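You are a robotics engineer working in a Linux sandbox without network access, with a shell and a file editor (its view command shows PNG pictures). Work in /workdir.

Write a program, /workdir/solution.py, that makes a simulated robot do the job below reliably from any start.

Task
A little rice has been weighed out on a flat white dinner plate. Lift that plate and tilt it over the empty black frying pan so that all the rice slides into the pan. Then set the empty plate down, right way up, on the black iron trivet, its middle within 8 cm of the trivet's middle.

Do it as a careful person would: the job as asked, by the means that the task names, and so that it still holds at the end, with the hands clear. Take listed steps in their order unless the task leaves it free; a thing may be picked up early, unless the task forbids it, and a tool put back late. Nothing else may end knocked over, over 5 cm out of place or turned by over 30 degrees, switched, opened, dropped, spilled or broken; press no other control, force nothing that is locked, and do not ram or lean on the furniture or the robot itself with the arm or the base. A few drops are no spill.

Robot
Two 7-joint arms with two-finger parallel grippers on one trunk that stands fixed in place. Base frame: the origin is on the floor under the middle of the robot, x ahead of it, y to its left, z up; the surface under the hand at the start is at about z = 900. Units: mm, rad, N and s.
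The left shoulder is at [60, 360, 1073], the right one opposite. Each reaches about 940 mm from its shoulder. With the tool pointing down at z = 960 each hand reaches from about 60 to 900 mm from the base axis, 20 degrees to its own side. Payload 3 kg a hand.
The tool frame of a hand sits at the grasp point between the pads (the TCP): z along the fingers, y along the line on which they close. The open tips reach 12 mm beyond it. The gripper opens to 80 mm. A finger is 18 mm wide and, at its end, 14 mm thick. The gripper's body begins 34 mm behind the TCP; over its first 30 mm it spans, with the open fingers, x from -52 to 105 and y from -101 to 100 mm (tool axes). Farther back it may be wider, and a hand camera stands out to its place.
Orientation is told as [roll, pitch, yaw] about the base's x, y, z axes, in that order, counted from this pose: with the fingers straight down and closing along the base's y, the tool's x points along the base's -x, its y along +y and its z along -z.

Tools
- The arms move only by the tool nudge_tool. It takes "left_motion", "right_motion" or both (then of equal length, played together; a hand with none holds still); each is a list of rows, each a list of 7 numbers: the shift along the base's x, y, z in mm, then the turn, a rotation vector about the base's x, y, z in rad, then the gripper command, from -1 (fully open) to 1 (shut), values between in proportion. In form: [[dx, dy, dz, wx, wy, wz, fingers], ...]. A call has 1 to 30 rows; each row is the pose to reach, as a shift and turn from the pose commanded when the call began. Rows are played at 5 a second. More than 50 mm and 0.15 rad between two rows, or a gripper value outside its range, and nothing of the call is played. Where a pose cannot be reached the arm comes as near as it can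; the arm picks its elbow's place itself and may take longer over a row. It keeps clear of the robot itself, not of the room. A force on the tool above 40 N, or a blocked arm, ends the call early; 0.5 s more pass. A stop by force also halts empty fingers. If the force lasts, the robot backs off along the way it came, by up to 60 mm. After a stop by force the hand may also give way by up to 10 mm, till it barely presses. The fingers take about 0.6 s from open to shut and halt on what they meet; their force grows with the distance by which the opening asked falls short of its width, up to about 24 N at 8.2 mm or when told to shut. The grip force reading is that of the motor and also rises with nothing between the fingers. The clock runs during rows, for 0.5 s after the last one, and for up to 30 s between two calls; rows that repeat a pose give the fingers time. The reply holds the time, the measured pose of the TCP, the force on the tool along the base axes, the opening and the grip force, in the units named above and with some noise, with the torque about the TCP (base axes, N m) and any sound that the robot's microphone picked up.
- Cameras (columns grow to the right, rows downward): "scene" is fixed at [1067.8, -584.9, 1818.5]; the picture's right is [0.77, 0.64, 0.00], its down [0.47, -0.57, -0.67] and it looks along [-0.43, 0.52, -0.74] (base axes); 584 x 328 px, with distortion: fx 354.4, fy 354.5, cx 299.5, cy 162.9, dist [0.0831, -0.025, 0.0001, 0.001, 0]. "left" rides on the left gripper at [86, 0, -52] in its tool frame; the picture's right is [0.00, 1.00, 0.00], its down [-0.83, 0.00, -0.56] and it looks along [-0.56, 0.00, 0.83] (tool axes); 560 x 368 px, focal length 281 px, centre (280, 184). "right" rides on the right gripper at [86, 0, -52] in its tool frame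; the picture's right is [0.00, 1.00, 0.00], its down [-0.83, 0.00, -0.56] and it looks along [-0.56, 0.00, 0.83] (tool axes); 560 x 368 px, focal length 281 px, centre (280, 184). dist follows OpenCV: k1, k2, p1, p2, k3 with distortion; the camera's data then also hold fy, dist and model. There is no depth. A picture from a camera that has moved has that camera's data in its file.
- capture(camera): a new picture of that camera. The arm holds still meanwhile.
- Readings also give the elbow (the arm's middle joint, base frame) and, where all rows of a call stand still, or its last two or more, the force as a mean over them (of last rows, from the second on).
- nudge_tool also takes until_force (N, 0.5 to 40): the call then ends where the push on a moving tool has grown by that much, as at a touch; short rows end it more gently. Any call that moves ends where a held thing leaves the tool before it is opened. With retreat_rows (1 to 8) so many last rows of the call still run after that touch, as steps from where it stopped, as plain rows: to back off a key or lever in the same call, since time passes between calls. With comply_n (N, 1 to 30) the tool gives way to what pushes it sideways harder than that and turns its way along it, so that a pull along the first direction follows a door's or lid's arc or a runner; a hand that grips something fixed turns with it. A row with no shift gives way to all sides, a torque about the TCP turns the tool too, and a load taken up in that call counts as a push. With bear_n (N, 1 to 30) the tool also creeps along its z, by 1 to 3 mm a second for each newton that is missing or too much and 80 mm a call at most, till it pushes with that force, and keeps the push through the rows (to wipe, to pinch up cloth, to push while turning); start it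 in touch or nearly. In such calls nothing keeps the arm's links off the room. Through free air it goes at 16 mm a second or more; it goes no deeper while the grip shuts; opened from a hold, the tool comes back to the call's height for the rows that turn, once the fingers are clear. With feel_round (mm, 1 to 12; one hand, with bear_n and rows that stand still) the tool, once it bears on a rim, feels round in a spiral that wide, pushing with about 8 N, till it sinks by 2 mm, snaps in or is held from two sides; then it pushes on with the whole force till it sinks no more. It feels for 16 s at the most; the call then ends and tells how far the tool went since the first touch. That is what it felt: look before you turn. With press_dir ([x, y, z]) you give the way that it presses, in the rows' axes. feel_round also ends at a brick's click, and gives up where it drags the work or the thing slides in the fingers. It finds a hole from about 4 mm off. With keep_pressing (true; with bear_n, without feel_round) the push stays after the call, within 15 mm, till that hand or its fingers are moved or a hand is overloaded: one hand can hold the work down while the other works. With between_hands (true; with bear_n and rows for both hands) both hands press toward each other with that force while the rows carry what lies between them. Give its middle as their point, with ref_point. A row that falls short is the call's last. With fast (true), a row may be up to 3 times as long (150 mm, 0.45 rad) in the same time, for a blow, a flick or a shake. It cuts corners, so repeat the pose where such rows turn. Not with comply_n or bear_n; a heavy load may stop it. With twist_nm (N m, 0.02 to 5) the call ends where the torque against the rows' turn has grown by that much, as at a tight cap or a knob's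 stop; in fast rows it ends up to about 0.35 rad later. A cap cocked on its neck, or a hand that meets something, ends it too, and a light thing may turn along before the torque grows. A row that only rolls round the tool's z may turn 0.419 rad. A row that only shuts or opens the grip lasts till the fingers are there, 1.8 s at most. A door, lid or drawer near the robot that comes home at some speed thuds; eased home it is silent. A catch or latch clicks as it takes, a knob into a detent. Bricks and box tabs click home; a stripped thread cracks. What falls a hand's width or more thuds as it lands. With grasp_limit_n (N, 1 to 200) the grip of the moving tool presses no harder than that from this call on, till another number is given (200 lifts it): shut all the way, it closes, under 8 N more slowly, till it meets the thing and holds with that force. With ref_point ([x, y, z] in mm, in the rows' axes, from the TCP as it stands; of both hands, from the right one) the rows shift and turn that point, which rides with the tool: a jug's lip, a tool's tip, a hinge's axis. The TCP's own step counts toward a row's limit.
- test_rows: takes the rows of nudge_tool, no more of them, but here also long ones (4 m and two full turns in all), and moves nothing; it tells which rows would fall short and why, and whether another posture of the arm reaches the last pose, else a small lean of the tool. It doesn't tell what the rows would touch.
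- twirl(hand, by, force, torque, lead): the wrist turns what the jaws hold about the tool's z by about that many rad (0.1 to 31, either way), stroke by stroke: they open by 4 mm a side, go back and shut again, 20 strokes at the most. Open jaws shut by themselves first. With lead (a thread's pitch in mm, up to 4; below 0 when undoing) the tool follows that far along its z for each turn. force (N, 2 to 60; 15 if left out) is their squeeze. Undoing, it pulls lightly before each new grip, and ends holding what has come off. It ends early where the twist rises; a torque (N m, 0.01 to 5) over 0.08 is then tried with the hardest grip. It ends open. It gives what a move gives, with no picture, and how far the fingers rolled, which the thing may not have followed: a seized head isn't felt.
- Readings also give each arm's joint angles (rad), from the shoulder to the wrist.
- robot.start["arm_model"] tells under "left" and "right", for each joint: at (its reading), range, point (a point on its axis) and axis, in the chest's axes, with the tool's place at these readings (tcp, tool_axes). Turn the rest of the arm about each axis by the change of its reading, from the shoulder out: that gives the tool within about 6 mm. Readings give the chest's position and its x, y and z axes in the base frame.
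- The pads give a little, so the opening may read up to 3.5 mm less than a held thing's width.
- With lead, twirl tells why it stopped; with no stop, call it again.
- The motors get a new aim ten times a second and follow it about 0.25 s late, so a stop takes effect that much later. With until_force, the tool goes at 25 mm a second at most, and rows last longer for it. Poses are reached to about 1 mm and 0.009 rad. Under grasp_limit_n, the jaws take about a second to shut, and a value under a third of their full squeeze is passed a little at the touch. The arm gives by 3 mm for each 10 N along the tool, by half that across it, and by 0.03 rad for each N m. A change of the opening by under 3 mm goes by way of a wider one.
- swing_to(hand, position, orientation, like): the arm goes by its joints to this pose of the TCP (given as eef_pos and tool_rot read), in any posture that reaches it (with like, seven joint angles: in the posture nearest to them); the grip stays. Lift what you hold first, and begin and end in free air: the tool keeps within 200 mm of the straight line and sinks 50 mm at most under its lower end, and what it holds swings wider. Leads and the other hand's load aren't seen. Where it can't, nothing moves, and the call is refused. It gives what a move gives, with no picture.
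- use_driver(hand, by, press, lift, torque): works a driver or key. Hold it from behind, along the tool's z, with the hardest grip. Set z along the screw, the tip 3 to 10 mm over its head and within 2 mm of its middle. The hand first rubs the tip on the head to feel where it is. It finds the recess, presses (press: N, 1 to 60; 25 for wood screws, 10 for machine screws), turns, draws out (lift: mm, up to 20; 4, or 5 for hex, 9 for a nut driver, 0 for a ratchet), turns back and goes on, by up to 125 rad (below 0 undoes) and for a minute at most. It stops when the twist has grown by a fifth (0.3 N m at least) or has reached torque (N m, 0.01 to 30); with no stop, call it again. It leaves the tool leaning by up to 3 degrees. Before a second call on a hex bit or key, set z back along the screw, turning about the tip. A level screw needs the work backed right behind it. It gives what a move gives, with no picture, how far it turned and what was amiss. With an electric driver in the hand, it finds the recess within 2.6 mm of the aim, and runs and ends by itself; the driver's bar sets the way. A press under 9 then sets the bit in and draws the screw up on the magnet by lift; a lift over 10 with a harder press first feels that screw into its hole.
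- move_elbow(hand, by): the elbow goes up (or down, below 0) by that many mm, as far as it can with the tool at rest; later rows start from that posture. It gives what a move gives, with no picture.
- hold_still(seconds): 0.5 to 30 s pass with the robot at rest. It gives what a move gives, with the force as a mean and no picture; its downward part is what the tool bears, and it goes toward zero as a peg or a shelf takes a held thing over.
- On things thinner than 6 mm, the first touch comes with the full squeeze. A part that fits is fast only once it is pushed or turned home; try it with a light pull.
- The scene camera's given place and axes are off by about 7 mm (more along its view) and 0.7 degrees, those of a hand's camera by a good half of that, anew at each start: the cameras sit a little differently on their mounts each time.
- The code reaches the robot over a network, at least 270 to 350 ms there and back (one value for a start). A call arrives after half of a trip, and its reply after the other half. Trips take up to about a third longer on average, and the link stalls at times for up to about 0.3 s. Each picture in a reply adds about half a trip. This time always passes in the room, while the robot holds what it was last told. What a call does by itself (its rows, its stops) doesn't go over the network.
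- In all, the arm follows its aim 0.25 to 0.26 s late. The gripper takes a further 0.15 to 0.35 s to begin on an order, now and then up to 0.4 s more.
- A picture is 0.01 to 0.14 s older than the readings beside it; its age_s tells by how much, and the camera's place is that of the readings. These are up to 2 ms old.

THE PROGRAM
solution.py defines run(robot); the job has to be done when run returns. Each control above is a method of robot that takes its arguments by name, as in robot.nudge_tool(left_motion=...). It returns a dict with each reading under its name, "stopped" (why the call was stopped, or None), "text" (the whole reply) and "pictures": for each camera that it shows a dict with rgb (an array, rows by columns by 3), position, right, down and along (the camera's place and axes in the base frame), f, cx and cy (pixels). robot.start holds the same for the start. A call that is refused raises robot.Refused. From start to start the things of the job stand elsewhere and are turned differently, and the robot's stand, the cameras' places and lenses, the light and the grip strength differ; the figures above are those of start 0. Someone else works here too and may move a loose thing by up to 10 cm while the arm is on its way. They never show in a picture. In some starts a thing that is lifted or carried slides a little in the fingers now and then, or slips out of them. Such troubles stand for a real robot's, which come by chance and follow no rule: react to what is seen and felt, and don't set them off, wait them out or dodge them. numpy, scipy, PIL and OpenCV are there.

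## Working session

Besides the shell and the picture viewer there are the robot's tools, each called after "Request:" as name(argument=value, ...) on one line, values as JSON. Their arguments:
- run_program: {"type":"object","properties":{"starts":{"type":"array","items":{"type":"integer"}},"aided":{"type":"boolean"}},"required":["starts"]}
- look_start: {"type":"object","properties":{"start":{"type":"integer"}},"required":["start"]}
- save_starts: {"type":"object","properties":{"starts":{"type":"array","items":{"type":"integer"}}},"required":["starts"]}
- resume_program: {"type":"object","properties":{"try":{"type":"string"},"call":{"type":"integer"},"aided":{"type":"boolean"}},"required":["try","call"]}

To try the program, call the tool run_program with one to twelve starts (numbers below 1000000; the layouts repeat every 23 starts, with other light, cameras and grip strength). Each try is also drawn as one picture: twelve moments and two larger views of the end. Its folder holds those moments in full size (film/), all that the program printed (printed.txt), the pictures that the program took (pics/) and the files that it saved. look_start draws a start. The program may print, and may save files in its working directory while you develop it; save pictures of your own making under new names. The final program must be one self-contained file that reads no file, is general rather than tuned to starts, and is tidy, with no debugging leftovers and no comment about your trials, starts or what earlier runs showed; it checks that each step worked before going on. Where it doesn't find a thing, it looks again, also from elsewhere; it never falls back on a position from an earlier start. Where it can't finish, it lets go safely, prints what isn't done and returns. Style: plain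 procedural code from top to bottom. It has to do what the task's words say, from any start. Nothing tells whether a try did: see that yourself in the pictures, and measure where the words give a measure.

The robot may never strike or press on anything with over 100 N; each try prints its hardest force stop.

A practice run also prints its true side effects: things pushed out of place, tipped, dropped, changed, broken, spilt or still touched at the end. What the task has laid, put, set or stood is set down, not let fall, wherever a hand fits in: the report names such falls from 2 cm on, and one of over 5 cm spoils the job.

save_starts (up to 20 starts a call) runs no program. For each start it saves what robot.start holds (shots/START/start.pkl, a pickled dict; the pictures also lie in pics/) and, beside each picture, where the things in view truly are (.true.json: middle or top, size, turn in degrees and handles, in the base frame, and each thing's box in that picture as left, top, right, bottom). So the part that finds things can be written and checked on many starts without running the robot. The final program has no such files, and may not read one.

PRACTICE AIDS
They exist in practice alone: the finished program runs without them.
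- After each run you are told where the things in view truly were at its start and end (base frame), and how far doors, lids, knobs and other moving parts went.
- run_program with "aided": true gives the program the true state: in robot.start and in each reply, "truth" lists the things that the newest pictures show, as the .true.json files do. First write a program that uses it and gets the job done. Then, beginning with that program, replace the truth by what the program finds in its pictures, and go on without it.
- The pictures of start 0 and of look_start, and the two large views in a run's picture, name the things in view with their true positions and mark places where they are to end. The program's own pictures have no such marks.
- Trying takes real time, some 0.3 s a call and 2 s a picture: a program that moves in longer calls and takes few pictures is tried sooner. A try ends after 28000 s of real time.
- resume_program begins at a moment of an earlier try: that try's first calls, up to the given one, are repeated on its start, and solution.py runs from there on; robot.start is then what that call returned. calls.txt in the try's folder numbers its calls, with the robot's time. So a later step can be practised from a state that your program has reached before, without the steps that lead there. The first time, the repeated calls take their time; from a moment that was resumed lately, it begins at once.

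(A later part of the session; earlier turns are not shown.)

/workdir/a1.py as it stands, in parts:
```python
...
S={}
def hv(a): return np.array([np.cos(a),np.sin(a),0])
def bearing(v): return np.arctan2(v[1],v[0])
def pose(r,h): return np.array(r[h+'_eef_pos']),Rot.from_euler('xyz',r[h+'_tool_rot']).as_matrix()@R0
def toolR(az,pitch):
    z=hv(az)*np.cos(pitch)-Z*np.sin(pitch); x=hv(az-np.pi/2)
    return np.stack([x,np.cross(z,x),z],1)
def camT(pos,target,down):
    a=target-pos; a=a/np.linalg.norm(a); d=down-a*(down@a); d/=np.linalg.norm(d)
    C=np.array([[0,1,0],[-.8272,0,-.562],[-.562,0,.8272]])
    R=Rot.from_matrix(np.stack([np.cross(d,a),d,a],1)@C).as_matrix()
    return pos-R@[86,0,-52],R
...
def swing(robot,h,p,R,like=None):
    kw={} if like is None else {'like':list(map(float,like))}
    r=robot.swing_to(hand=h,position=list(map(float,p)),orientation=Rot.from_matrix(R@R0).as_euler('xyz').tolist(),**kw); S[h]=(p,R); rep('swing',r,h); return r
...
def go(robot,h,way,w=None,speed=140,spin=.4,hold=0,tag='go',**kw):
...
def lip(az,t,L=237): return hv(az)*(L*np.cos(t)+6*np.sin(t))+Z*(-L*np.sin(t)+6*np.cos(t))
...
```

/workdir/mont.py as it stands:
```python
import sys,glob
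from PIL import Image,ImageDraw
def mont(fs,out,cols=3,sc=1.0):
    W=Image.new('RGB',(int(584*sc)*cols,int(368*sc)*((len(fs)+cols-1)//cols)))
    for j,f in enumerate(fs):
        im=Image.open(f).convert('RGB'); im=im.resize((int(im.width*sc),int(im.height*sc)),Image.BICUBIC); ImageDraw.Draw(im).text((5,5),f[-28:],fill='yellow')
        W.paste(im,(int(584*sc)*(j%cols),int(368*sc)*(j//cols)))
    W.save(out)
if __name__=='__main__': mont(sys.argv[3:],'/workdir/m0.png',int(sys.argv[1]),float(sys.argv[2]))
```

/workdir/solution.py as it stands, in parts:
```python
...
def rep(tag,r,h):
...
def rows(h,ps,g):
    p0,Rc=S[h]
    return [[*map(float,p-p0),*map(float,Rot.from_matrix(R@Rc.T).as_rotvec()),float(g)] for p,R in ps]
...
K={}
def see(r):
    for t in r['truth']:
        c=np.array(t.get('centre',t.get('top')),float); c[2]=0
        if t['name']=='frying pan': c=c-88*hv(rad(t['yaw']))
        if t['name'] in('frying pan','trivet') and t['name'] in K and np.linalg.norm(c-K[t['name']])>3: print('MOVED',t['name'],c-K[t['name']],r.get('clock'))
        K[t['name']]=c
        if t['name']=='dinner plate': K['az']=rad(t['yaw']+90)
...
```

View /workdir/m0.png

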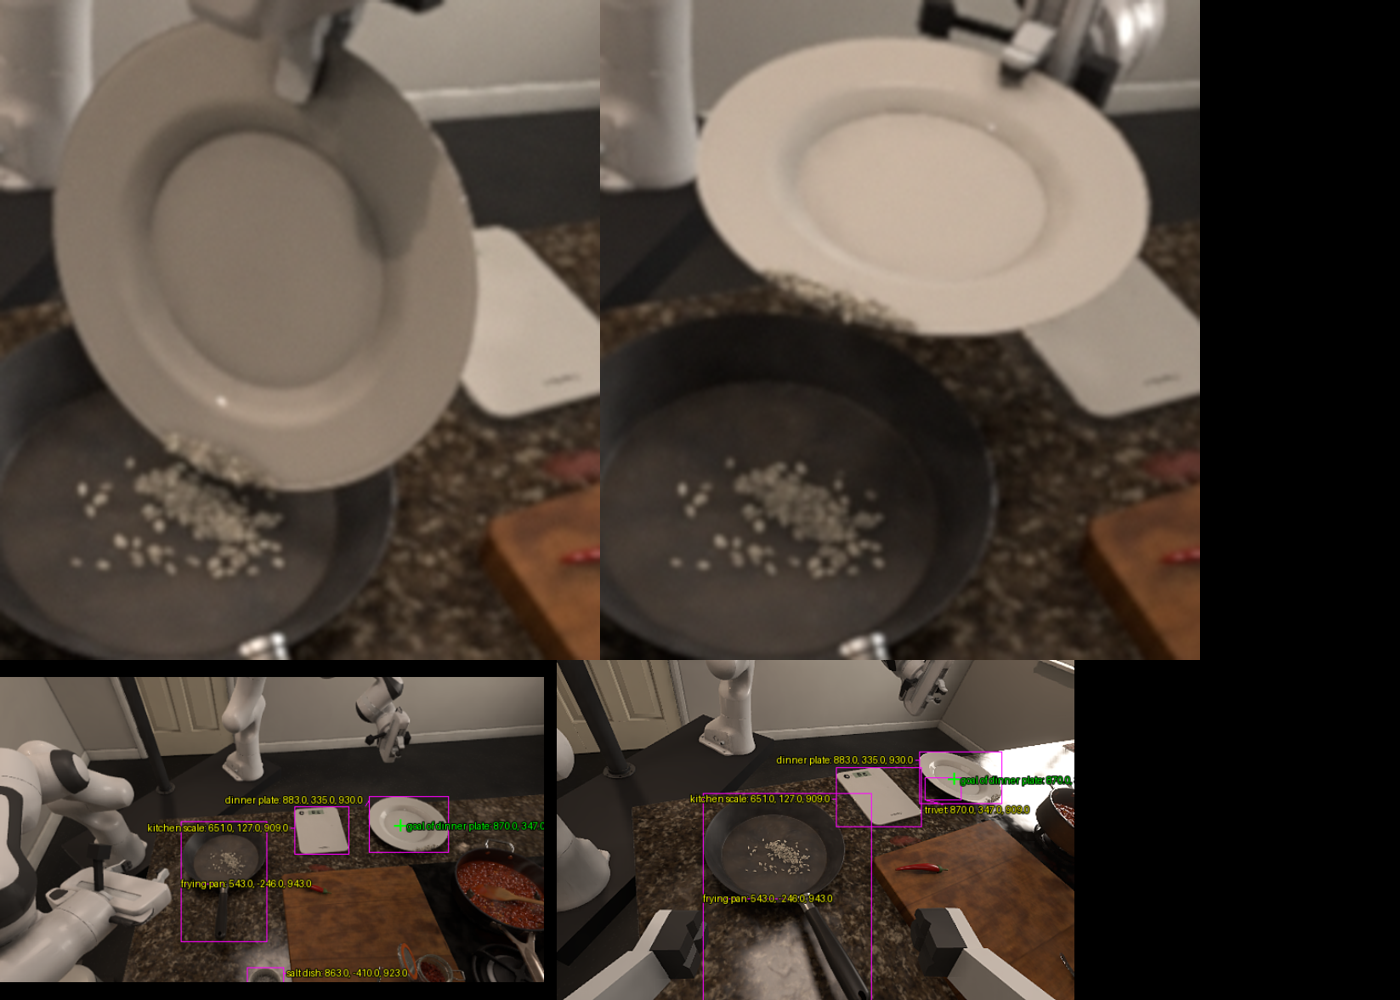

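```bash
cd /workdir && cat runs/009_start0/calls.txt | sed -n 14,24p | cut -c1-200; sed '/^def run/,$d' a1.py > lib1.py; cat > e7.py <<'E'
def run(robot):
    for h in('left','right'): S[h]=pose(robot.start,h); S[h+'g']=-1.
    h='left'; eye='right'; S['leftg']=1
    pan=np.array([543.,-246,0])-88*hv(rad(-45)); ap=bearing(pan-[60,360,0])-rad(48); L=pan-20*hv(ap)
    P=lambda p,t,z:(L+z*Z-lip(ap,rad(t)),toolR(ap,rad(p)))
    swing(robot,eye,*camT(pan+230*hv(rad(-85))+1130*Z,L+960*Z,-Z))
    robot.capture(camera=eye)
    for p in (90,96,102,108,114,120):
        go(robot,h,[P(p,p-9,955)],spin=.17,hold=4,tag='pour')
        robot.capture(camera=eye)
E
cat lib1.py e7.py > solution.py
```

```text
14 29.2 s nudge_tool
15 29.5 s capture
16 34.0 s nudge_tool
17 34.4 s capture
18 38.9 s nudge_tool
19 45.2 s nudge_tool
20 45.6 s capture
21 52.0 s nudge_tool
22 52.4 s capture
23 56.9 s nudge_tool
24 60.8 s nudge_tool
```

Request:
resume_program(try="009_start0", call=19, aided=true)

```text
start 0: the program ran to its end; ended at 65 s after 14 calls; force stops 0; side effects: dinner plate tipped; dinner plate is still touched; picture: runs/010_start0/film.png
truly, at the start (base frame, mm): dinner plate middle [663.0, 115.0, 930.0], turned -135.0 degrees; frying pan middle [543.0, -246.0, 943.0], turned -45.0 degrees; trivet top [870.0, 347.0, 918.0], turned 92.0 degrees; kitchen scale middle [651.0, 127.0, 909.0], turned -135.0 degrees
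truly, at the end (base frame, mm): dinner plate middle [481.0, -169.0, 1067.0], turned 170.0 degrees; frying pan middle [543.0, -246.0, 943.0], turned -45.0 degrees; trivet top [870.0, 347.0, 918.0], turned 92.0 degrees; salt dish middle [863.0, -410.0, 923.0], turned -135.0 degrees; chilli middle [785.0, -106.0, 939.0], turned 25.0 degrees
truly, parts that move: dial turns from 0 (shut) to 355 (open) degrees: 0 at the start, 0 to 0 on the way, 0 at the end; left crockery cupboard door turns from 0 (shut) to 108 (open) degrees: 0 at the start, 0 to 0 on the way, 0 at the end
swing   t 47.9 z 1044 pit  22 Fz -0.3 T  0.03 w 79.9 f  0.1 | tilt  75 dist 244.0 droop  11 side  13 [-0.7  0.2  0.2  2.2  1.1  1.9  0.6]
pour    t 51.4 z 1188 pit  90 Fz -6.4 T -0.04 w  2.8 f 24.1 | tilt  81 dist 118.2 droop   3 side   0 [ 0.5  0.3  0.4  1.4 -0.1  1.5  0.7]
pour    t 54.8 z 1190 pit  96 Fz -5.9 T  0.02 w  2.5 f 24.5 | tilt  86 dist 117.5 droop   2 side   1 [ 0.6  0.4  0.4  1.2 -0.2  1.6  0.8]
pour    t 58.2 z 1191 pit 102 Fz -5.9 T  0.05 w  1.9 f 23.6 | tilt  89 dist 122.4 droop   0 side   1 [ 0.7  0.6  0.4  0.9 -0.3  1.8  0.8]
pour    t 60.5 z 1190 pit 105 Fz -5.9 T  0.08 w  1.9 f 23.6 | tilt  92 dist 123.3 droop  -0 side   0 [ 0.9  0.8  0.3  0.5 -0.4  2.   0.8]
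       ['left hand out of reach, approached as far as the arm can: row 4 (row 4: the arm is stretched; short by 5.0 mm and 0.017 rad)']
pour    t 62.3 z 1190 pit 105 Fz -5.4 T  0.15 w  1.9 f 23.8 | tilt  92 dist 122.9 droop   0 side   0 [ 0.9  0.8  0.2  0.5 -0.4  2.   0.8]
       ['left hand out of reach, approached as far as the arm can: row 2 (row 2: the arm is stretched; short by 6.0 mm and 0.017 rad)']
pour    t 64.2 z 1188 pit 106 Fz -6.1 T  0.09 w  1.9 f 24.0 | tilt  93 dist 122.5 droop  -0 side   0 [ 0.9  0.9  0.2  0.4 -0.4  2.1  0.8]
       ['left hand out of reach, approached as far as the arm can: row 2 (row 2: the arm is stretched; short by 7.0 mm and 0.017 rad)']
```

```bash
cd /workdir && ls runs/010_start0/pics/*.png; python mont.py 3 0.85 $(ls runs/010_start0/pics/*right.png | tail -7 | head -6)
```

```text
runs/010_start0/pics/028_right.png
runs/010_start0/pics/031_right.png
runs/010_start0/pics/033_right.png
runs/010_start0/pics/036_right.png
runs/010_start0/pics/038_right.png
runs/010_start0/pics/040_right.png
runs/010_start0/pics/043_right.png
```

View /workdir/m0.png

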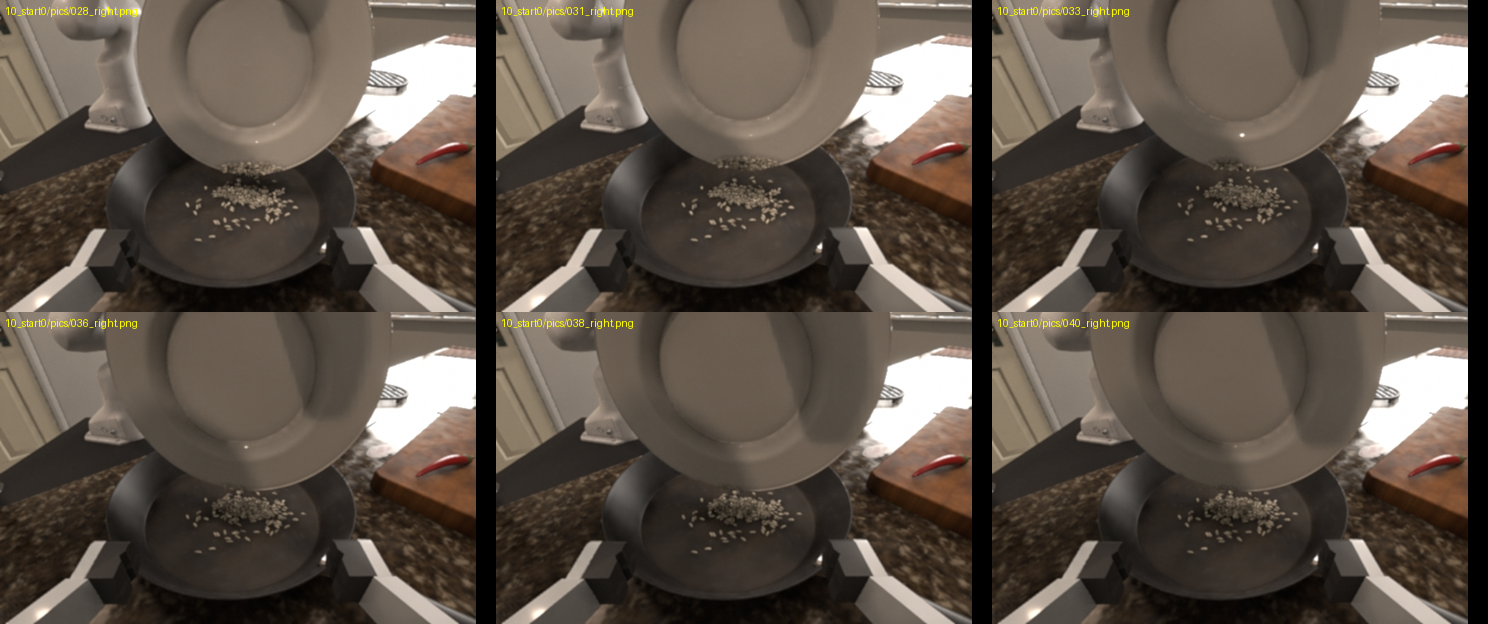

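```bash
cd /workdir && cat > e7.py <<'E'
def run(robot):
    for h in('left','right'): S[h]=pose(robot.start,h); S[h+'g']=-1.
    h='left'; eye='right'; S['leftg']=1
    pan=np.array([543.,-246,0])-88*hv(rad(-45)); ap=bearing(pan-[60,360,0])-rad(48); L=pan-20*hv(ap)
    P=lambda p,t,z:(L+z*Z-lip(ap,rad(t)),toolR(ap,rad(p)))
    swing(robot,eye,*camT(pan+230*hv(rad(-85))+1130*Z,L+960*Z,-Z))
    robot.capture(camera=eye)
    for a in (10,20,30,45):
        d=-a*hv(ap)
        r=robot.nudge_tool(left_motion=[[*d,0,0,0,1],[0,0,0,0,0,0,1]]*3+[[0,0,0,0,0,0,1]]*2); rep('shake',r,h)
        robot.capture(camera=eye)
    r=robot.nudge_tool(left_motion=[[*d,0,0,0,1],[0,0,0,0,0,0,1]]*3+[[0,0,0,0,0,0,1]]*2,fast=True); rep('shake',r,h)
    robot.capture(camera=eye)
E
cat lib1.py e7.py > solution.py
```

```text
(no output)
```

Request:
resume_program(try="009_start0", call=19, aided=true)

```text
start 0: the program ran to its end; ended at 65 s after 12 calls; force stops 0; side effects: dinner plate tipped; dinner plate is still touched; picture: runs/011_start0/film.png
truly, at the start (base frame, mm): dinner plate middle [663.0, 115.0, 930.0], turned -135.0 degrees; frying pan middle [543.0, -246.0, 943.0], turned -45.0 degrees; trivet top [870.0, 347.0, 918.0], turned 92.0 degrees; kitchen scale middle [651.0, 127.0, 909.0], turned -135.0 degrees
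truly, at the end (base frame, mm): dinner plate middle [490.0, -120.0, 1041.0], turned 170.0 degrees; frying pan middle [543.0, -243.0, 943.0], turned -45.0 degrees; trivet top [870.0, 347.0, 918.0], turned 92.0 degrees; chilli middle [785.0, -106.0, 939.0], turned 25.0 degrees; kitchen scale middle [651.0, 127.0, 909.0], turned -135.0 degrees; salt dish middle [863.0, -410.0, 923.0], turned -135.0 degrees; cheese wedge middle [728.0, -686.0, 937.0], turned -95.0 degrees; dial middle [835.0, -636.0, 948.0], turned to 0.0 degrees (shut 0.0, open 355.0)
truly, parts that move: dial turns from 0 (shut) to 355 (open) degrees: 0 at the start, 0 to 0 on the way, 0 at the end
swing   t 47.9 z 1044 pit  19 Fz -0.3 T  0.01 w 79.9 f  0.1 | tilt  75 dist 242.2 droop  11 side   9 [-0.7  0.2  0.2  2.2  1.1  1.9  0.6]
shake   t 51.0 z 1172 pit  84 Fz -5.5 T -0.10 w  2.4 f 24.0 | tilt  75 dist 121.8 droop   4 side   0 [0.4 0.2 0.4 1.6 0.  1.3 0.6]
shake   t 54.0 z 1172 pit  84 Fz -5.6 T -0.13 w  2.4 f 24.0 | tilt  75 dist 121.9 droop   4 side   0 [0.4 0.2 0.4 1.6 0.  1.3 0.6]
shake   t 57.0 z 1171 pit  84 Fz -6.1 T -0.12 w  1.6 f 24.2 | tilt  76 dist 126.7 droop   5 side   1 [0.4 0.2 0.4 1.6 0.  1.3 0.6]
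shake   t 60.2 z 1172 pit  84 Fz -6.2 T -0.11 w  1.2 f 24.1 | tilt  75 dist 130.0 droop   5 side   1 [0.4 0.2 0.4 1.6 0.  1.3 0.6]
shake   t 64.0 z 1173 pit  84 Fz -6.2 T -0.11 w  1.3 f 24.4 | tilt  76 dist 134.0 droop   5 side   0 [0.4 0.2 0.4 1.6 0.  1.3 0.6]
```

```bash
cd /workdir && python mont.py 3 0.85 $(ls runs/011_start0/pics/*right.png | tail -6)
```

```text
(no output)
```

View /workdir/m0.png

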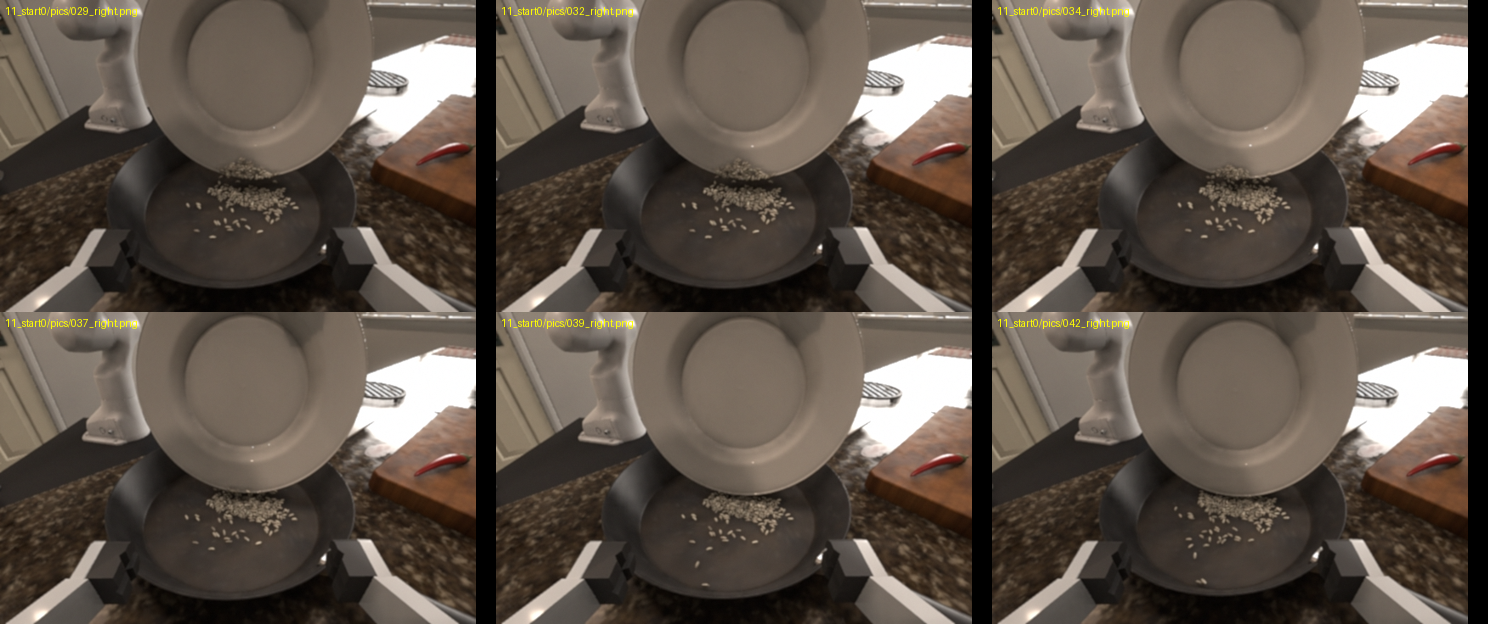

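```bash
cd /workdir && cat > e8.py <<'E'
def fits(robot,h,way):
    r=robot.test_rows(**{h+'_motion':rows(h,way,1)})
    return 'every row is in reach' in r['text']
def run(robot):
    for h in('left','right'): S[h]=pose(robot.start,h); S[h+'g']=-1.
    see(robot.start); o=K['dinner plate']; az=K['az']; n=hv(az); u=np.cross(Z,n); o0=o
    sh={'left':np.array([60,360,0.]),'right':np.array([60,-360,0.])}
    cost={h:max(np.linalg.norm(K['frying pan']-sh[h])/830,np.linalg.norm(K['trivet']-sh[h])/1000,np.linalg.norm(o-330*n-sh[h])/660) for h in sh}
    h=min(cost,key=cost.get); eye='right' if h=='left' else 'left'
    pan=K['frying pan']
    if eye=='right': swing(robot,eye,*camT(pan+360*hv(rad(-70))+1400*Z,pan+990*Z+80*u,-Z))
    else: swing(robot,eye,*camT(o-60*n+130*u+1480*Z,(o+pan)/2+930*Z,-Z))
    robot.capture(camera=eye)
    R=toolR(az,.21)
    swing(robot,h,o-200*n+1080*Z,R,like=[0.08,0.18,0.07,2.51,2.38,1.,-1.27] if h=='left' else [1.2,.3,0,2.1,-1.87,1.38,.8])
    r=robot.capture(camera=h); see(r)
    if np.linalg.norm(K['dinner plate']-o)>2: print('MOVED plate',K['dinner plate']-o)
    o=K['dinner plate']
    g=o-116*n+942.8*Z
    go(robot,h,[(g-40*R[:,2],R)],w=16)
    robot.capture(camera=h)
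    go(robot,h,[(g,R)],speed=25,until_force=4)
    go(robot,h,[(g,R)],w=0,hold=1)
    d=-46*n+21*u; o=o+d
    go(robot,h,[(g+d,R)],speed=40,tag='pull')
    go(robot,h,[(g+d-2*Z,R)],w=18,hold=1)
    R=toolR(az,rad(3)); g=o-101.4*n+933.2*Z
    go(robot,h,[(g-10*R[:,2]+2*Z,R)],speed=30,spin=.3)
    go(robot,h,[(g,R)],speed=15,until_force=3)
    go(robot,h,[(g,R)],w=0,hold=2,tag='shut')
    see(robot.capture(camera=eye))
    go(robot,h,[(g+40*Z,toolR(az,rad(-3)))],speed=45,hold=2,tag='lift')
    r=go(robot,h,[(g+165*Z,toolR(az,rad(-6)))],speed=130,hold=2,tag='up')
    if r[h+'_grip_width']<1: return print('LOST')
    def P(p,t,z,b=0): return (L+z*Z-b*hv(ap)-lip(ap,rad(t)),toolR(ap,rad(p)))
    for k in range(3):
        pan=K['frying pan']; ad=bearing(pan-sh[h])
        for top,off,back in [(104,62,15),(104,62,35),(100,55,45),(96,48,55),(90,42,60),(84,40,65)]:
            ap=ad-rad(off); L=pan-back*hv(ad-rad(off)/2)
            if fits(robot,h,[P(-6,10,1065),P(25,41,965),P(55,51,940),P(80,71,938),P(top+2,top-7,945)]): break
        print('plan',top,off,back)
        r=go(robot,h,[P(-6,10,1065)],speed=170,spin=.5,hold=2,tag='over')
        see(robot.capture(camera=eye))
        if np.linalg.norm(K['frying pan']-pan)<10: break
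    if r[h+'_grip_width']<1: return print('LOST')
    go(robot,h,[P(5,27,1005),P(25,41,965),P(45,49,942)],spin=.4,tag='tilt')
    r=go(robot,h,[P(55,51,940),P(65,56,938),P(80,71,938),P(top,top-9,938)],spin=.25,hold=2,tag='pour')
    if r[h+'_grip_width']<.5: return print('LOST')
    robot.capture(camera=eye)
    d=-(14+(104-top)*1.1)*hv(ap)
    r=robot.nudge_tool(**{h+'_motion':[[*d,0,0,0,1],[0,0,0,0,0,0,1]]*2+[[0,0,0,0,0,0,1]]}); rep('shake',r,h)
    robot.capture(camera=eye)
    q=min(top,94)
    go(robot,h,[P(q,q-9,936,30)],tag='back')
    r=go(robot,h,[P(q,q-9,912,30)],speed=15,until_force=3,tag='feel')
    if r['stopped']:
        p,R=S[h]
        go(robot,h,[(p,R)],w=12,hold=1,tag='loose')
        r=go(robot,h,[(P(q,q-9,902,30)[0],R)],speed=15,until_force=5,tag='deeper')
        go(robot,h,[S[h]],w=0,hold=1,tag='shut')
        robot.capture(camera=eye)
    r=go(robot,h,[P(80,71,945,20),P(65,56,960),P(45,45,985),P(20,32,1020),P(-6,10,1065)],spin=.5,speed=170,hold=2,tag='level')
    if r[h+'_grip_width']<1: return print('LOST')
    see(robot.capture(camera=eye))
    r=go(robot,h,[(o-100*n+1100*Z,toolR(az,rad(-6)))],speed=170,spin=.5,hold=2,tag='back')
    robot.capture(camera=h)
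    for k in range(3):
        tr=K['trivet']
        for yaw in (0,15,30,40):
            at=az+rad(yaw); g=tr-106*hv(at); g=g-n*max(0,(g-o0)@n-34*np.cos(rad(yaw))+31*np.sin(rad(yaw))+140)+934*Z
            if fits(robot,h,[(g+150*Z,toolR(at,rad(-6))),(g,toolR(at,rad(8))),(g-45*hv(at)+8*Z,toolR(at,rad(8))),(g-45*hv(at)+150*Z,toolR(at,rad(8)))]): break
        else: return print('NO REACH')
        print('yaw',yaw)
        r=go(robot,h,[(g+150*Z,toolR(at,rad(-6)))],speed=170,hold=2,tag='trivet')
        robot.capture(camera=h); see(robot.capture(camera=eye))
        if np.linalg.norm(K['trivet']-tr)<10: break
    if r[h+'_grip_width']<1: return print('LOST')
    go(robot,h,[(g+50*Z,toolR(at,rad(-3))),(g+14*Z,toolR(at,rad(6)))],speed=80,hold=1,tag='down')
    r=go(robot,h,[(g-4*Z,toolR(at,rad(8)))],speed=10,until_force=5,hold=1,tag='touch')
    p,R=S[h]
    go(robot,h,[(p,R)],w=18,hold=2,tag='open')
    r=go(robot,h,[(p-45*R[:,2]+2*Z,R)],speed=40,tag='out')
    r=go(robot,h,[(p-55*R[:,2]+150*Z,R)],tag='clear')
    robot.capture(camera=h); see(robot.capture(camera=eye)); print('OFF',K['dinner plate']-K['trivet'])
E
cat lib1.py e8.py > solution.py
```

```text
(no output)
```

Request:
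run_program(starts=[0,5,7], aided=true)

```text
start 0: the program ran to its end; ended at 81 s after 41 calls; force stops 0; side effects: none; picture: runs/012_start0/film.png
truly, at the start (base frame, mm): dinner plate middle [663.0, 115.0, 930.0], turned -135.0 degrees; frying pan middle [543.0, -246.0, 943.0], turned -45.0 degrees; trivet top [870.0, 347.0, 918.0], turned 92.0 degrees; kitchen scale middle [651.0, 127.0, 909.0], turned -135.0 degrees
truly, at the end (base frame, mm): dinner plate middle [877.0, 339.0, 930.0], turned -135.0 degrees; frying pan middle [543.0, -246.0, 943.0], turned -45.0 degrees; trivet top [870.0, 347.0, 918.0], turned 92.0 degrees; kitchen scale middle [651.0, 127.0, 909.0], turned -135.0 degrees
truly, parts that move: kitchen scale tare button slides from 0 (shut) to 2 (open) mm: -0 at the start, -0 to -0 on the way, -0 at the end; left crockery cupboard door turns from 0 (shut) to 108 (open) degrees: 0 at the start, 0 to 0 on the way, 0 at the end
.7 | tilt   4 dist 101.7 droop   3 side   1 [-0.   0.2  0.   2.6  2.3  1.3 -1.3]
lift    t 27.4 z  972 pit  -3 Fz -6.2 T -0.67 w  9.5 f 24.1 | tilt   7 dist 109.0 droop  21 side   1 [-0.   0.2  0.   2.6  2.3  1.4 -1.3]
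up      t 30.1 z 1098 pit  -6 Fz -7.4 T -0.67 w  9.9 f 23.4 | tilt   5 dist 108.6 droop  22 side   2 [-0.  -0.2  0.   2.6  2.3  1.2 -1.1]
plan 104 62 15
over    t 34.9 z 1100 pit  -6 Fz -5.4 T -0.71 w 10.1 f 24.0 | tilt   6 dist 108.8 droop  23 side   1 [ 0.1  0.4  0.1  1.9  1.4  1.8 -0.7]
tilt    t 39.1 z 1116 pit  45 Fz -5.9 T -0.43 w  6.8 f 23.5 | tilt  47 dist 109.5 droop  14 side   1 [ 0.4  0.2  0.1  1.9  0.8  1.2 -0.3]
pour    t 45.0 z 1175 pit 104 Fz -7.1 T  0.09 w  3.3 f 23.6 | tilt  91 dist 109.4 droop  -0 side   1 [ 0.9  0.6  0.2  1.  -0.3  1.7  0.6]
shake   t 47.6 z 1174 pit 104 Fz -6.2 T  0.09 w  3.3 f 23.7 | tilt  91 dist 110.2 droop  -0 side   1 [ 0.9  0.6  0.2  1.  -0.3  1.7  0.6]
back    t 50.1 z 1171 pit  94 Fz -5.6 T -0.01 w  3.3 f 23.5 | tilt  83 dist 109.6 droop   1 side   2 [ 0.7  0.3  0.2  1.4 -0.1  1.5  0.5]
feel    t 52.6 z 1147 pit  94 Fz -6.5 T -0.03 w  3.0 f 23.9 | tilt  83 dist 109.9 droop   1 side   2 [ 0.7  0.3  0.2  1.4 -0.1  1.4  0.5]
level   t 57.9 z 1100 pit  -6 Fz -5.8 T -0.65 w  9.3 f 23.9 | tilt   4 dist 110.9 droop  21 side   2 [ 0.1  0.4  0.1  1.9  1.5  1.8 -0.7]
back    t 62.8 z 1099 pit  -6 Fz -5.9 T -0.66 w 11.2 f 23.5 | tilt   9 dist 111.9 droop  27 side   1 [-0.  -0.2  0.1  2.6  2.3  1.2 -1.1]
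yaw 0
trivet  t 67.2 z 1083 pit  -6 Fz -5.3 T -0.66 w 11.4 f 23.6 | tilt  11 dist 115.0 droop  29 side   1 [-0.2  0.5 -0.1  1.8  2.   1.3 -0.8]
down    t 71.5 z  949 pit   6 Fz -3.8 T -0.39 w  4.3 f 23.2 | tilt   3 dist 117.0 droop   9 side   1 [-0.1  0.7 -0.2  1.7  2.   1.2 -0.9]
touch   t 73.7 z  939 pit   7 Fz -2.8 T -0.42 w  3.0 f 24.0 | tilt   0 dist 117.3 droop   6 side   1 [-0.1  0.7 -0.2  1.7  2.   1.2 -0.9]
       ["stopped in row 7 (left hand): the force on the tool changed by as much as was asked; the commanded pose now lies on the row's line, as far along as the tool got"]
open    t 75.6 z  939 pit   7 Fz -0.3 T -0.01 w 18.0 f  0.1 | tilt   0 dist 117.3 droop   6 side   1 [-0.1  0.7 -0.2  1.7  2.   1.2 -0.9]
out     t 77.7 z  948 pit   7 Fz -0.3 T -0.01 w 18.0 f  0.1 | tilt   0 dist 162.3 droop   7 side   1 [-0.2  0.6 -0.2  1.8  1.9  1.3 -0.9]
clear   t 80.2 z 1097 pit   7 Fz  0.1 T  0.03 w 18.0 f  0.1 | tilt   0 dist 239.5 droop  45 side   2 [-0.2  0.4 -0.2  1.9  1.8  1.2 -0.6]
OFF [ 7. -8.  0.]

start 5: the program ran to its end; ended at 79 s after 43 calls; force stops 0; side effects: none; picture: runs/012_start5/film.png
truly, at the start (base frame, mm): dinner plate middle [588.0, 150.0, 930.0], turned -90.0 degrees; frying pan middle [739.0, -327.0, 943.0], turned -6.0 degrees; trivet top [532.0, 426.0, 918.0], turned -102.0 degrees; trivet middle [532.0, 426.0, 909.0], turned -102.0 degrees
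truly, at the end (base frame, mm): dinner plate middle [533.0, 426.0, 930.0], turned -60.0 degrees; frying pan middle [739.0, -327.0, 943.0], turned -6.0 degrees; trivet top [532.0, 426.0, 918.0], turned -102.0 degrees; kitchen scale tare button middle [484.0, 95.0, 919.0], slid to -0.0 (shut 0.0, open 2.0); kitchen scale middle [570.0, 150.0, 909.0], turned -90.0 degrees
truly, parts that move: kitchen scale tare button slides from 0 (shut) to 2 (open) mm: -0 at the start, -0 to -0 on the way, -0 at the end; left crockery cupboard door turns from 0 (shut) to 108 (open) degrees: 0 at the start, 0 to 0 on the way, 0 at the end
6.6 | tilt   4 dist 103.5 droop   3 side   1 [ 1.1  0.6  0.1  2.  -1.9  1.4  1. ]
lift    t 26.2 z  973 pit  -3 Fz -5.2 T -0.64 w  8.0 f 26.4 | tilt   5 dist 103.6 droop   8 side   0 [ 1.1  0.5  0.1  2.  -1.9  1.5  1. ]
up      t 28.8 z 1098 pit  -6 Fz -5.3 T -0.62 w  7.9 f 27.0 | tilt   8 dist 103.3 droop   8 side   0 [ 1.1  0.3  0.1  2.1 -1.9  1.4  0.8]
plan 104 62 15
over    t 33.0 z 1099 pit  -6 Fz -7.0 T -0.64 w  8.1 f 26.8 | tilt   7 dist 104.5 droop  10 side   0 [ 1.   0.3 -0.   2.1 -1.4  1.9  0.8]
tilt    t 37.2 z 1116 pit  45 Fz -6.1 T -0.50 w  4.9 f 27.0 | tilt  37 dist 105.1 droop   3 side   0 [ 0.8 -0.1 -0.2  2.1 -0.8  1.3  0.4]
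pour    t 43.0 z 1175 pit 104 Fz -6.6 T  0.04 w  4.2 f 27.2 | tilt  88 dist 105.7 droop  -4 side   1 [ 0.5  0.2 -0.6  1.6  0.3  1.6 -0.7]
shake   t 45.3 z 1174 pit 104 Fz -5.6 T  0.07 w  4.2 f 27.0 | tilt  88 dist 105.6 droop  -4 side   1 [ 0.5  0.2 -0.6  1.6  0.3  1.6 -0.7]
back    t 47.7 z 1172 pit  94 Fz -6.6 T -0.00 w  4.2 f 27.2 | tilt  78 dist 105.6 droop  -3 side   1 [ 0.7 -0.  -0.5  1.8  0.1  1.4 -0.4]
feel    t 50.2 z 1147 pit  94 Fz -5.3 T -0.03 w  4.2 f 26.4 | tilt  78 dist 105.2 droop  -3 side  -0 [ 0.7  0.  -0.5  1.9  0.1  1.3 -0.4]
level   t 55.6 z 1100 pit  -6 Fz -5.1 T -0.63 w  7.5 f 27.4 | tilt   4 dist 105.8 droop  13 side   1 [ 1.   0.3 -0.1  2.1 -1.4  1.9  0.8]
back    t 60.0 z 1101 pit  -6 Fz -6.5 T -0.66 w  8.2 f 27.3 | tilt   3 dist 106.9 droop  14 side   0 [ 1.1  0.3  0.1  2.1 -1.9  1.4  0.8]
yaw 30
trivet  t 64.6 z 1085 pit  -6 Fz -6.2 T -0.67 w  8.0 f 27.1 | tilt   2 dist 106.7 droop  15 side   1 [ 1.1  0.6  0.1  1.5 -2.3  1.   0.8]
down    t 68.8 z  947 pit   6 Fz -5.3 T -0.58 w  5.6 f 26.7 | tilt   3 dist 107.1 droop   9 side   1 [ 1.1  0.8  0.1  1.5 -2.2  0.9  0.9]
touch   t 71.2 z  937 pit   7 Fz -3.0 T -0.55 w  3.9 f 27.4 | tilt   0 dist 107.6 droop   4 side   0 [ 1.1  0.8  0.1  1.5 -2.2  0.9  0.9]
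       ["stopped in row 8 (right hand): the force on the tool changed by as much as was asked; the commanded pose now lies on the row's line, as far along as the tool got"]
open    t 73.1 z  937 pit   8 Fz -0.8 T  0.03 w 17.9 f  0.1 | tilt   0 dist 107.3 droop   4 side   0 [ 1.1  0.8  0.1  1.5 -2.2  0.9  0.9]
out     t 75.2 z  946 pit   8 Fz  0.1 T  0.02 w 17.9 f  0.0 | tilt   0 dist 151.2 droop   6 side   1 [ 1.1  0.7  0.2  1.6 -2.2  1.   0.9]
clear   t 77.6 z 1094 pit   8 Fz -0.2 T  0.02 w 17.9 f  0.0 | tilt   0 dist 229.9 droop  46 side   1 [ 1.1  0.5  0.2  1.7 -2.1  0.8  0.7]
OFF [1. 0. 0.]

start 7: the program crashed; ended at 0 s after 1 calls; force stops 0; side effects: none; picture: runs/012_start7/film.png
truly, at the start (base frame, mm): dinner plate middle [699.0, 79.0, 930.0], turned -135.0 degrees; frying pan middle [390.0, -280.0, 943.0], turned 143.0 degrees; trivet top [896.0, 312.0, 918.0], turned 116.0 degrees; kitchen scale tare button middle [586.0, 114.0, 919.0], slid to -0.0 (shut 0.0, open 2.0); chilli middle [820.0, -141.0, 939.0], turned 25.0 degrees; kitchen scale middle [686.0, 92.0, 909.0], turned -135.0 degrees
truly, at the end (base frame, mm): dinner plate middle [699.0, 79.0, 930.0], turned -135.0 degrees; frying pan middle [390.0, -280.0, 943.0], turned 143.0 degrees; trivet top [896.0, 312.0, 918.0], turned 116.0 degrees; kitchen scale tare button middle [586.0, 114.0, 919.0], slid to -0.0 (shut 0.0, open 2.0); chilli middle [820.0, -141.0, 939.0], turned 25.0 degrees; kitchen scale middle [686.0, 92.0, 909.0], turned -135.0 degrees
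truly, parts that move: kitchen scale tare button slides from 0 (shut) to 2 (open) mm: -0 at the start, -0 to -0 on the way, -0 at the end
Traceback (most recent call last):
  File "solution.py", line 70, in run
    if eye=='right': swing(robot,eye,*camT(pan+360*hv(rad(-70))+1400*Z,pan+990*Z+80*u,-Z))
                     ~~~~~^^^^^^^^^^^^^^^^^^^^^^^^^^^^^^^^^^^^^^^^^^^^^^^^^^^^^^^^^^^^^^^^
  File "solution.py", line 29, in swing
    r=robot.swing_to(hand=h,position=list(map(float,p)),orientation=Rot.from_matrix(R@R0).as_euler('xyz').tolist(),**kw); S[h]=(p,R); rep('swing',r,h); return r
Refused: it found no way there; nothing moved
```

```bash
cd /workdir && python mont.py 4 0.68 $(ls runs/012_start0/pics/*.png | tail -n +4) && cp m0.png m1.png && python mont.py 4 0.68 $(ls runs/012_start5/pics/*.png | tail -n +4)
```

```text
(no output)
```

View /workdir/m1.png

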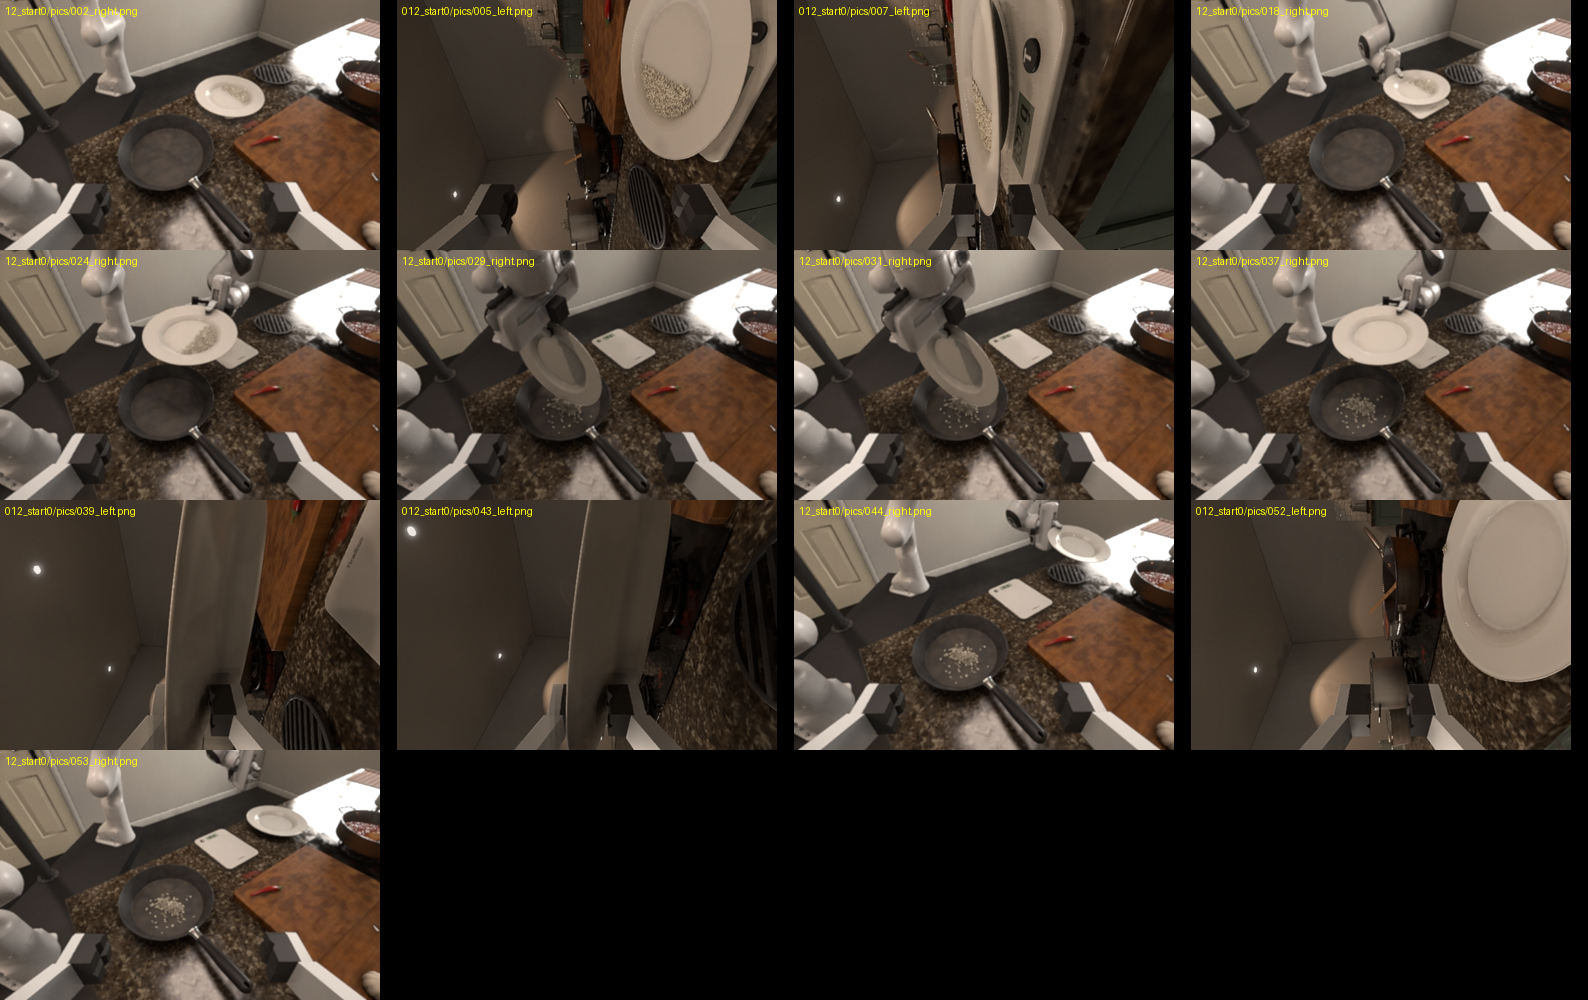

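View /workdir/m0.png

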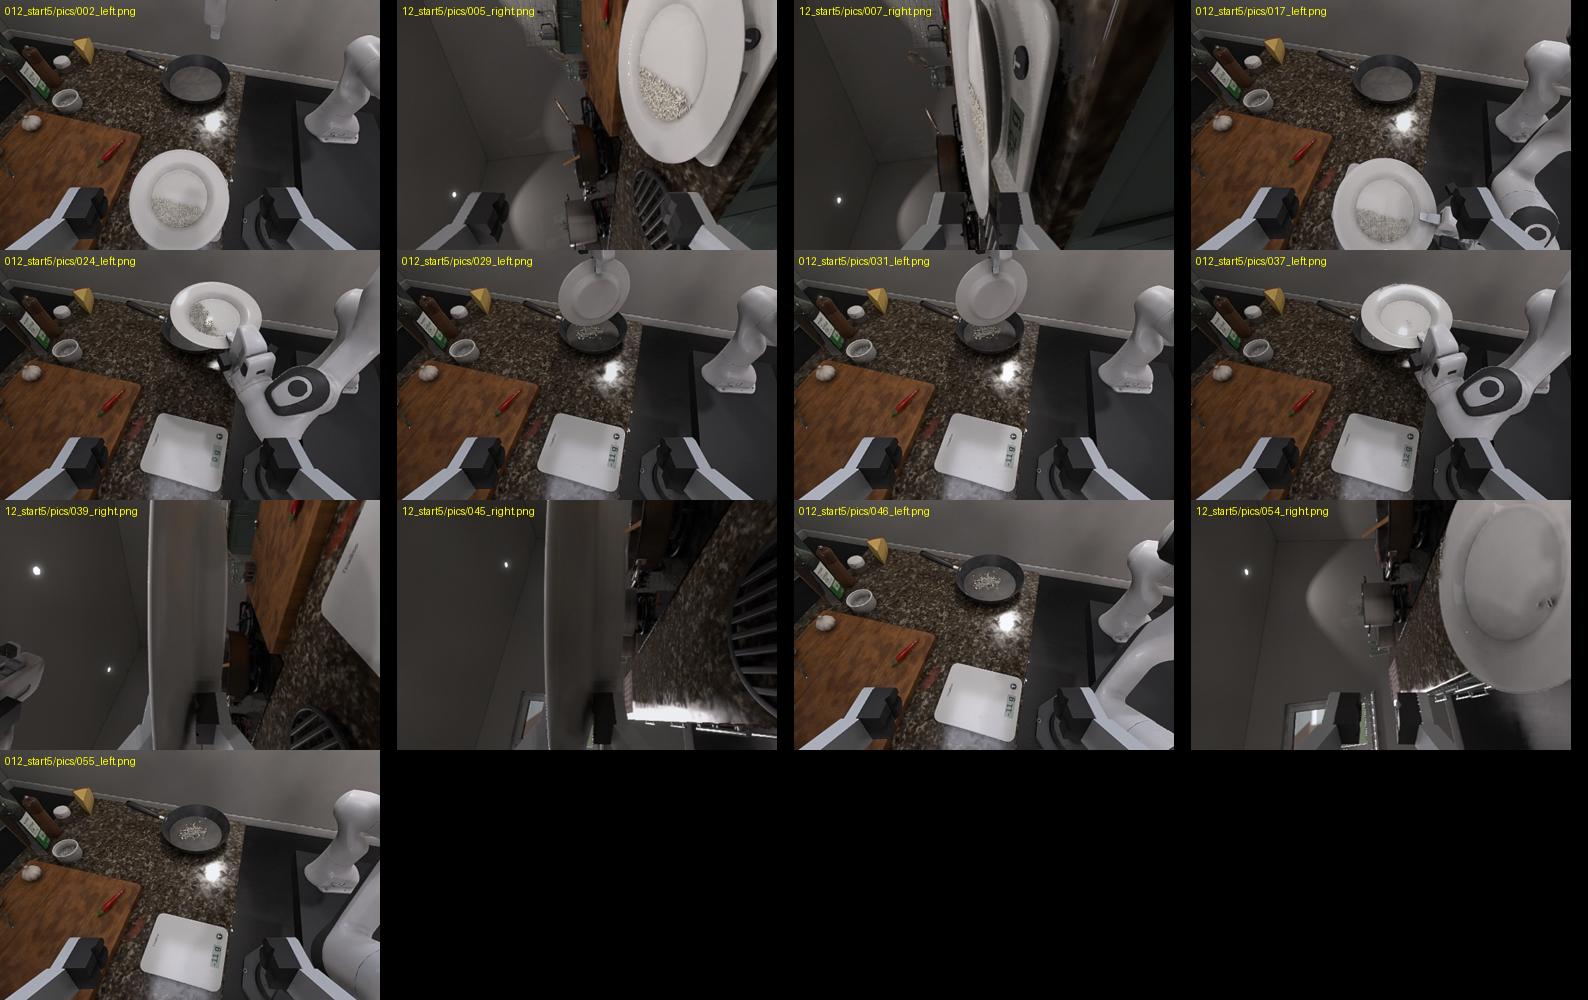

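```bash
cd /workdir && python - <<'E'
from PIL import Image
W=Image.new('RGB',(1500,900))
W.paste(Image.open('runs/012_start0/pics/052_left.png').crop((340,0,560,280)).resize((660,840),Image.BICUBIC),(0,0))
W.paste(Image.open('runs/012_start5/pics/054_right.png').crop((340,0,560,280)).resize((660,840),Image.BICUBIC),(700,0))
W.save('m0.png')
E
```

```text
(no output)
```

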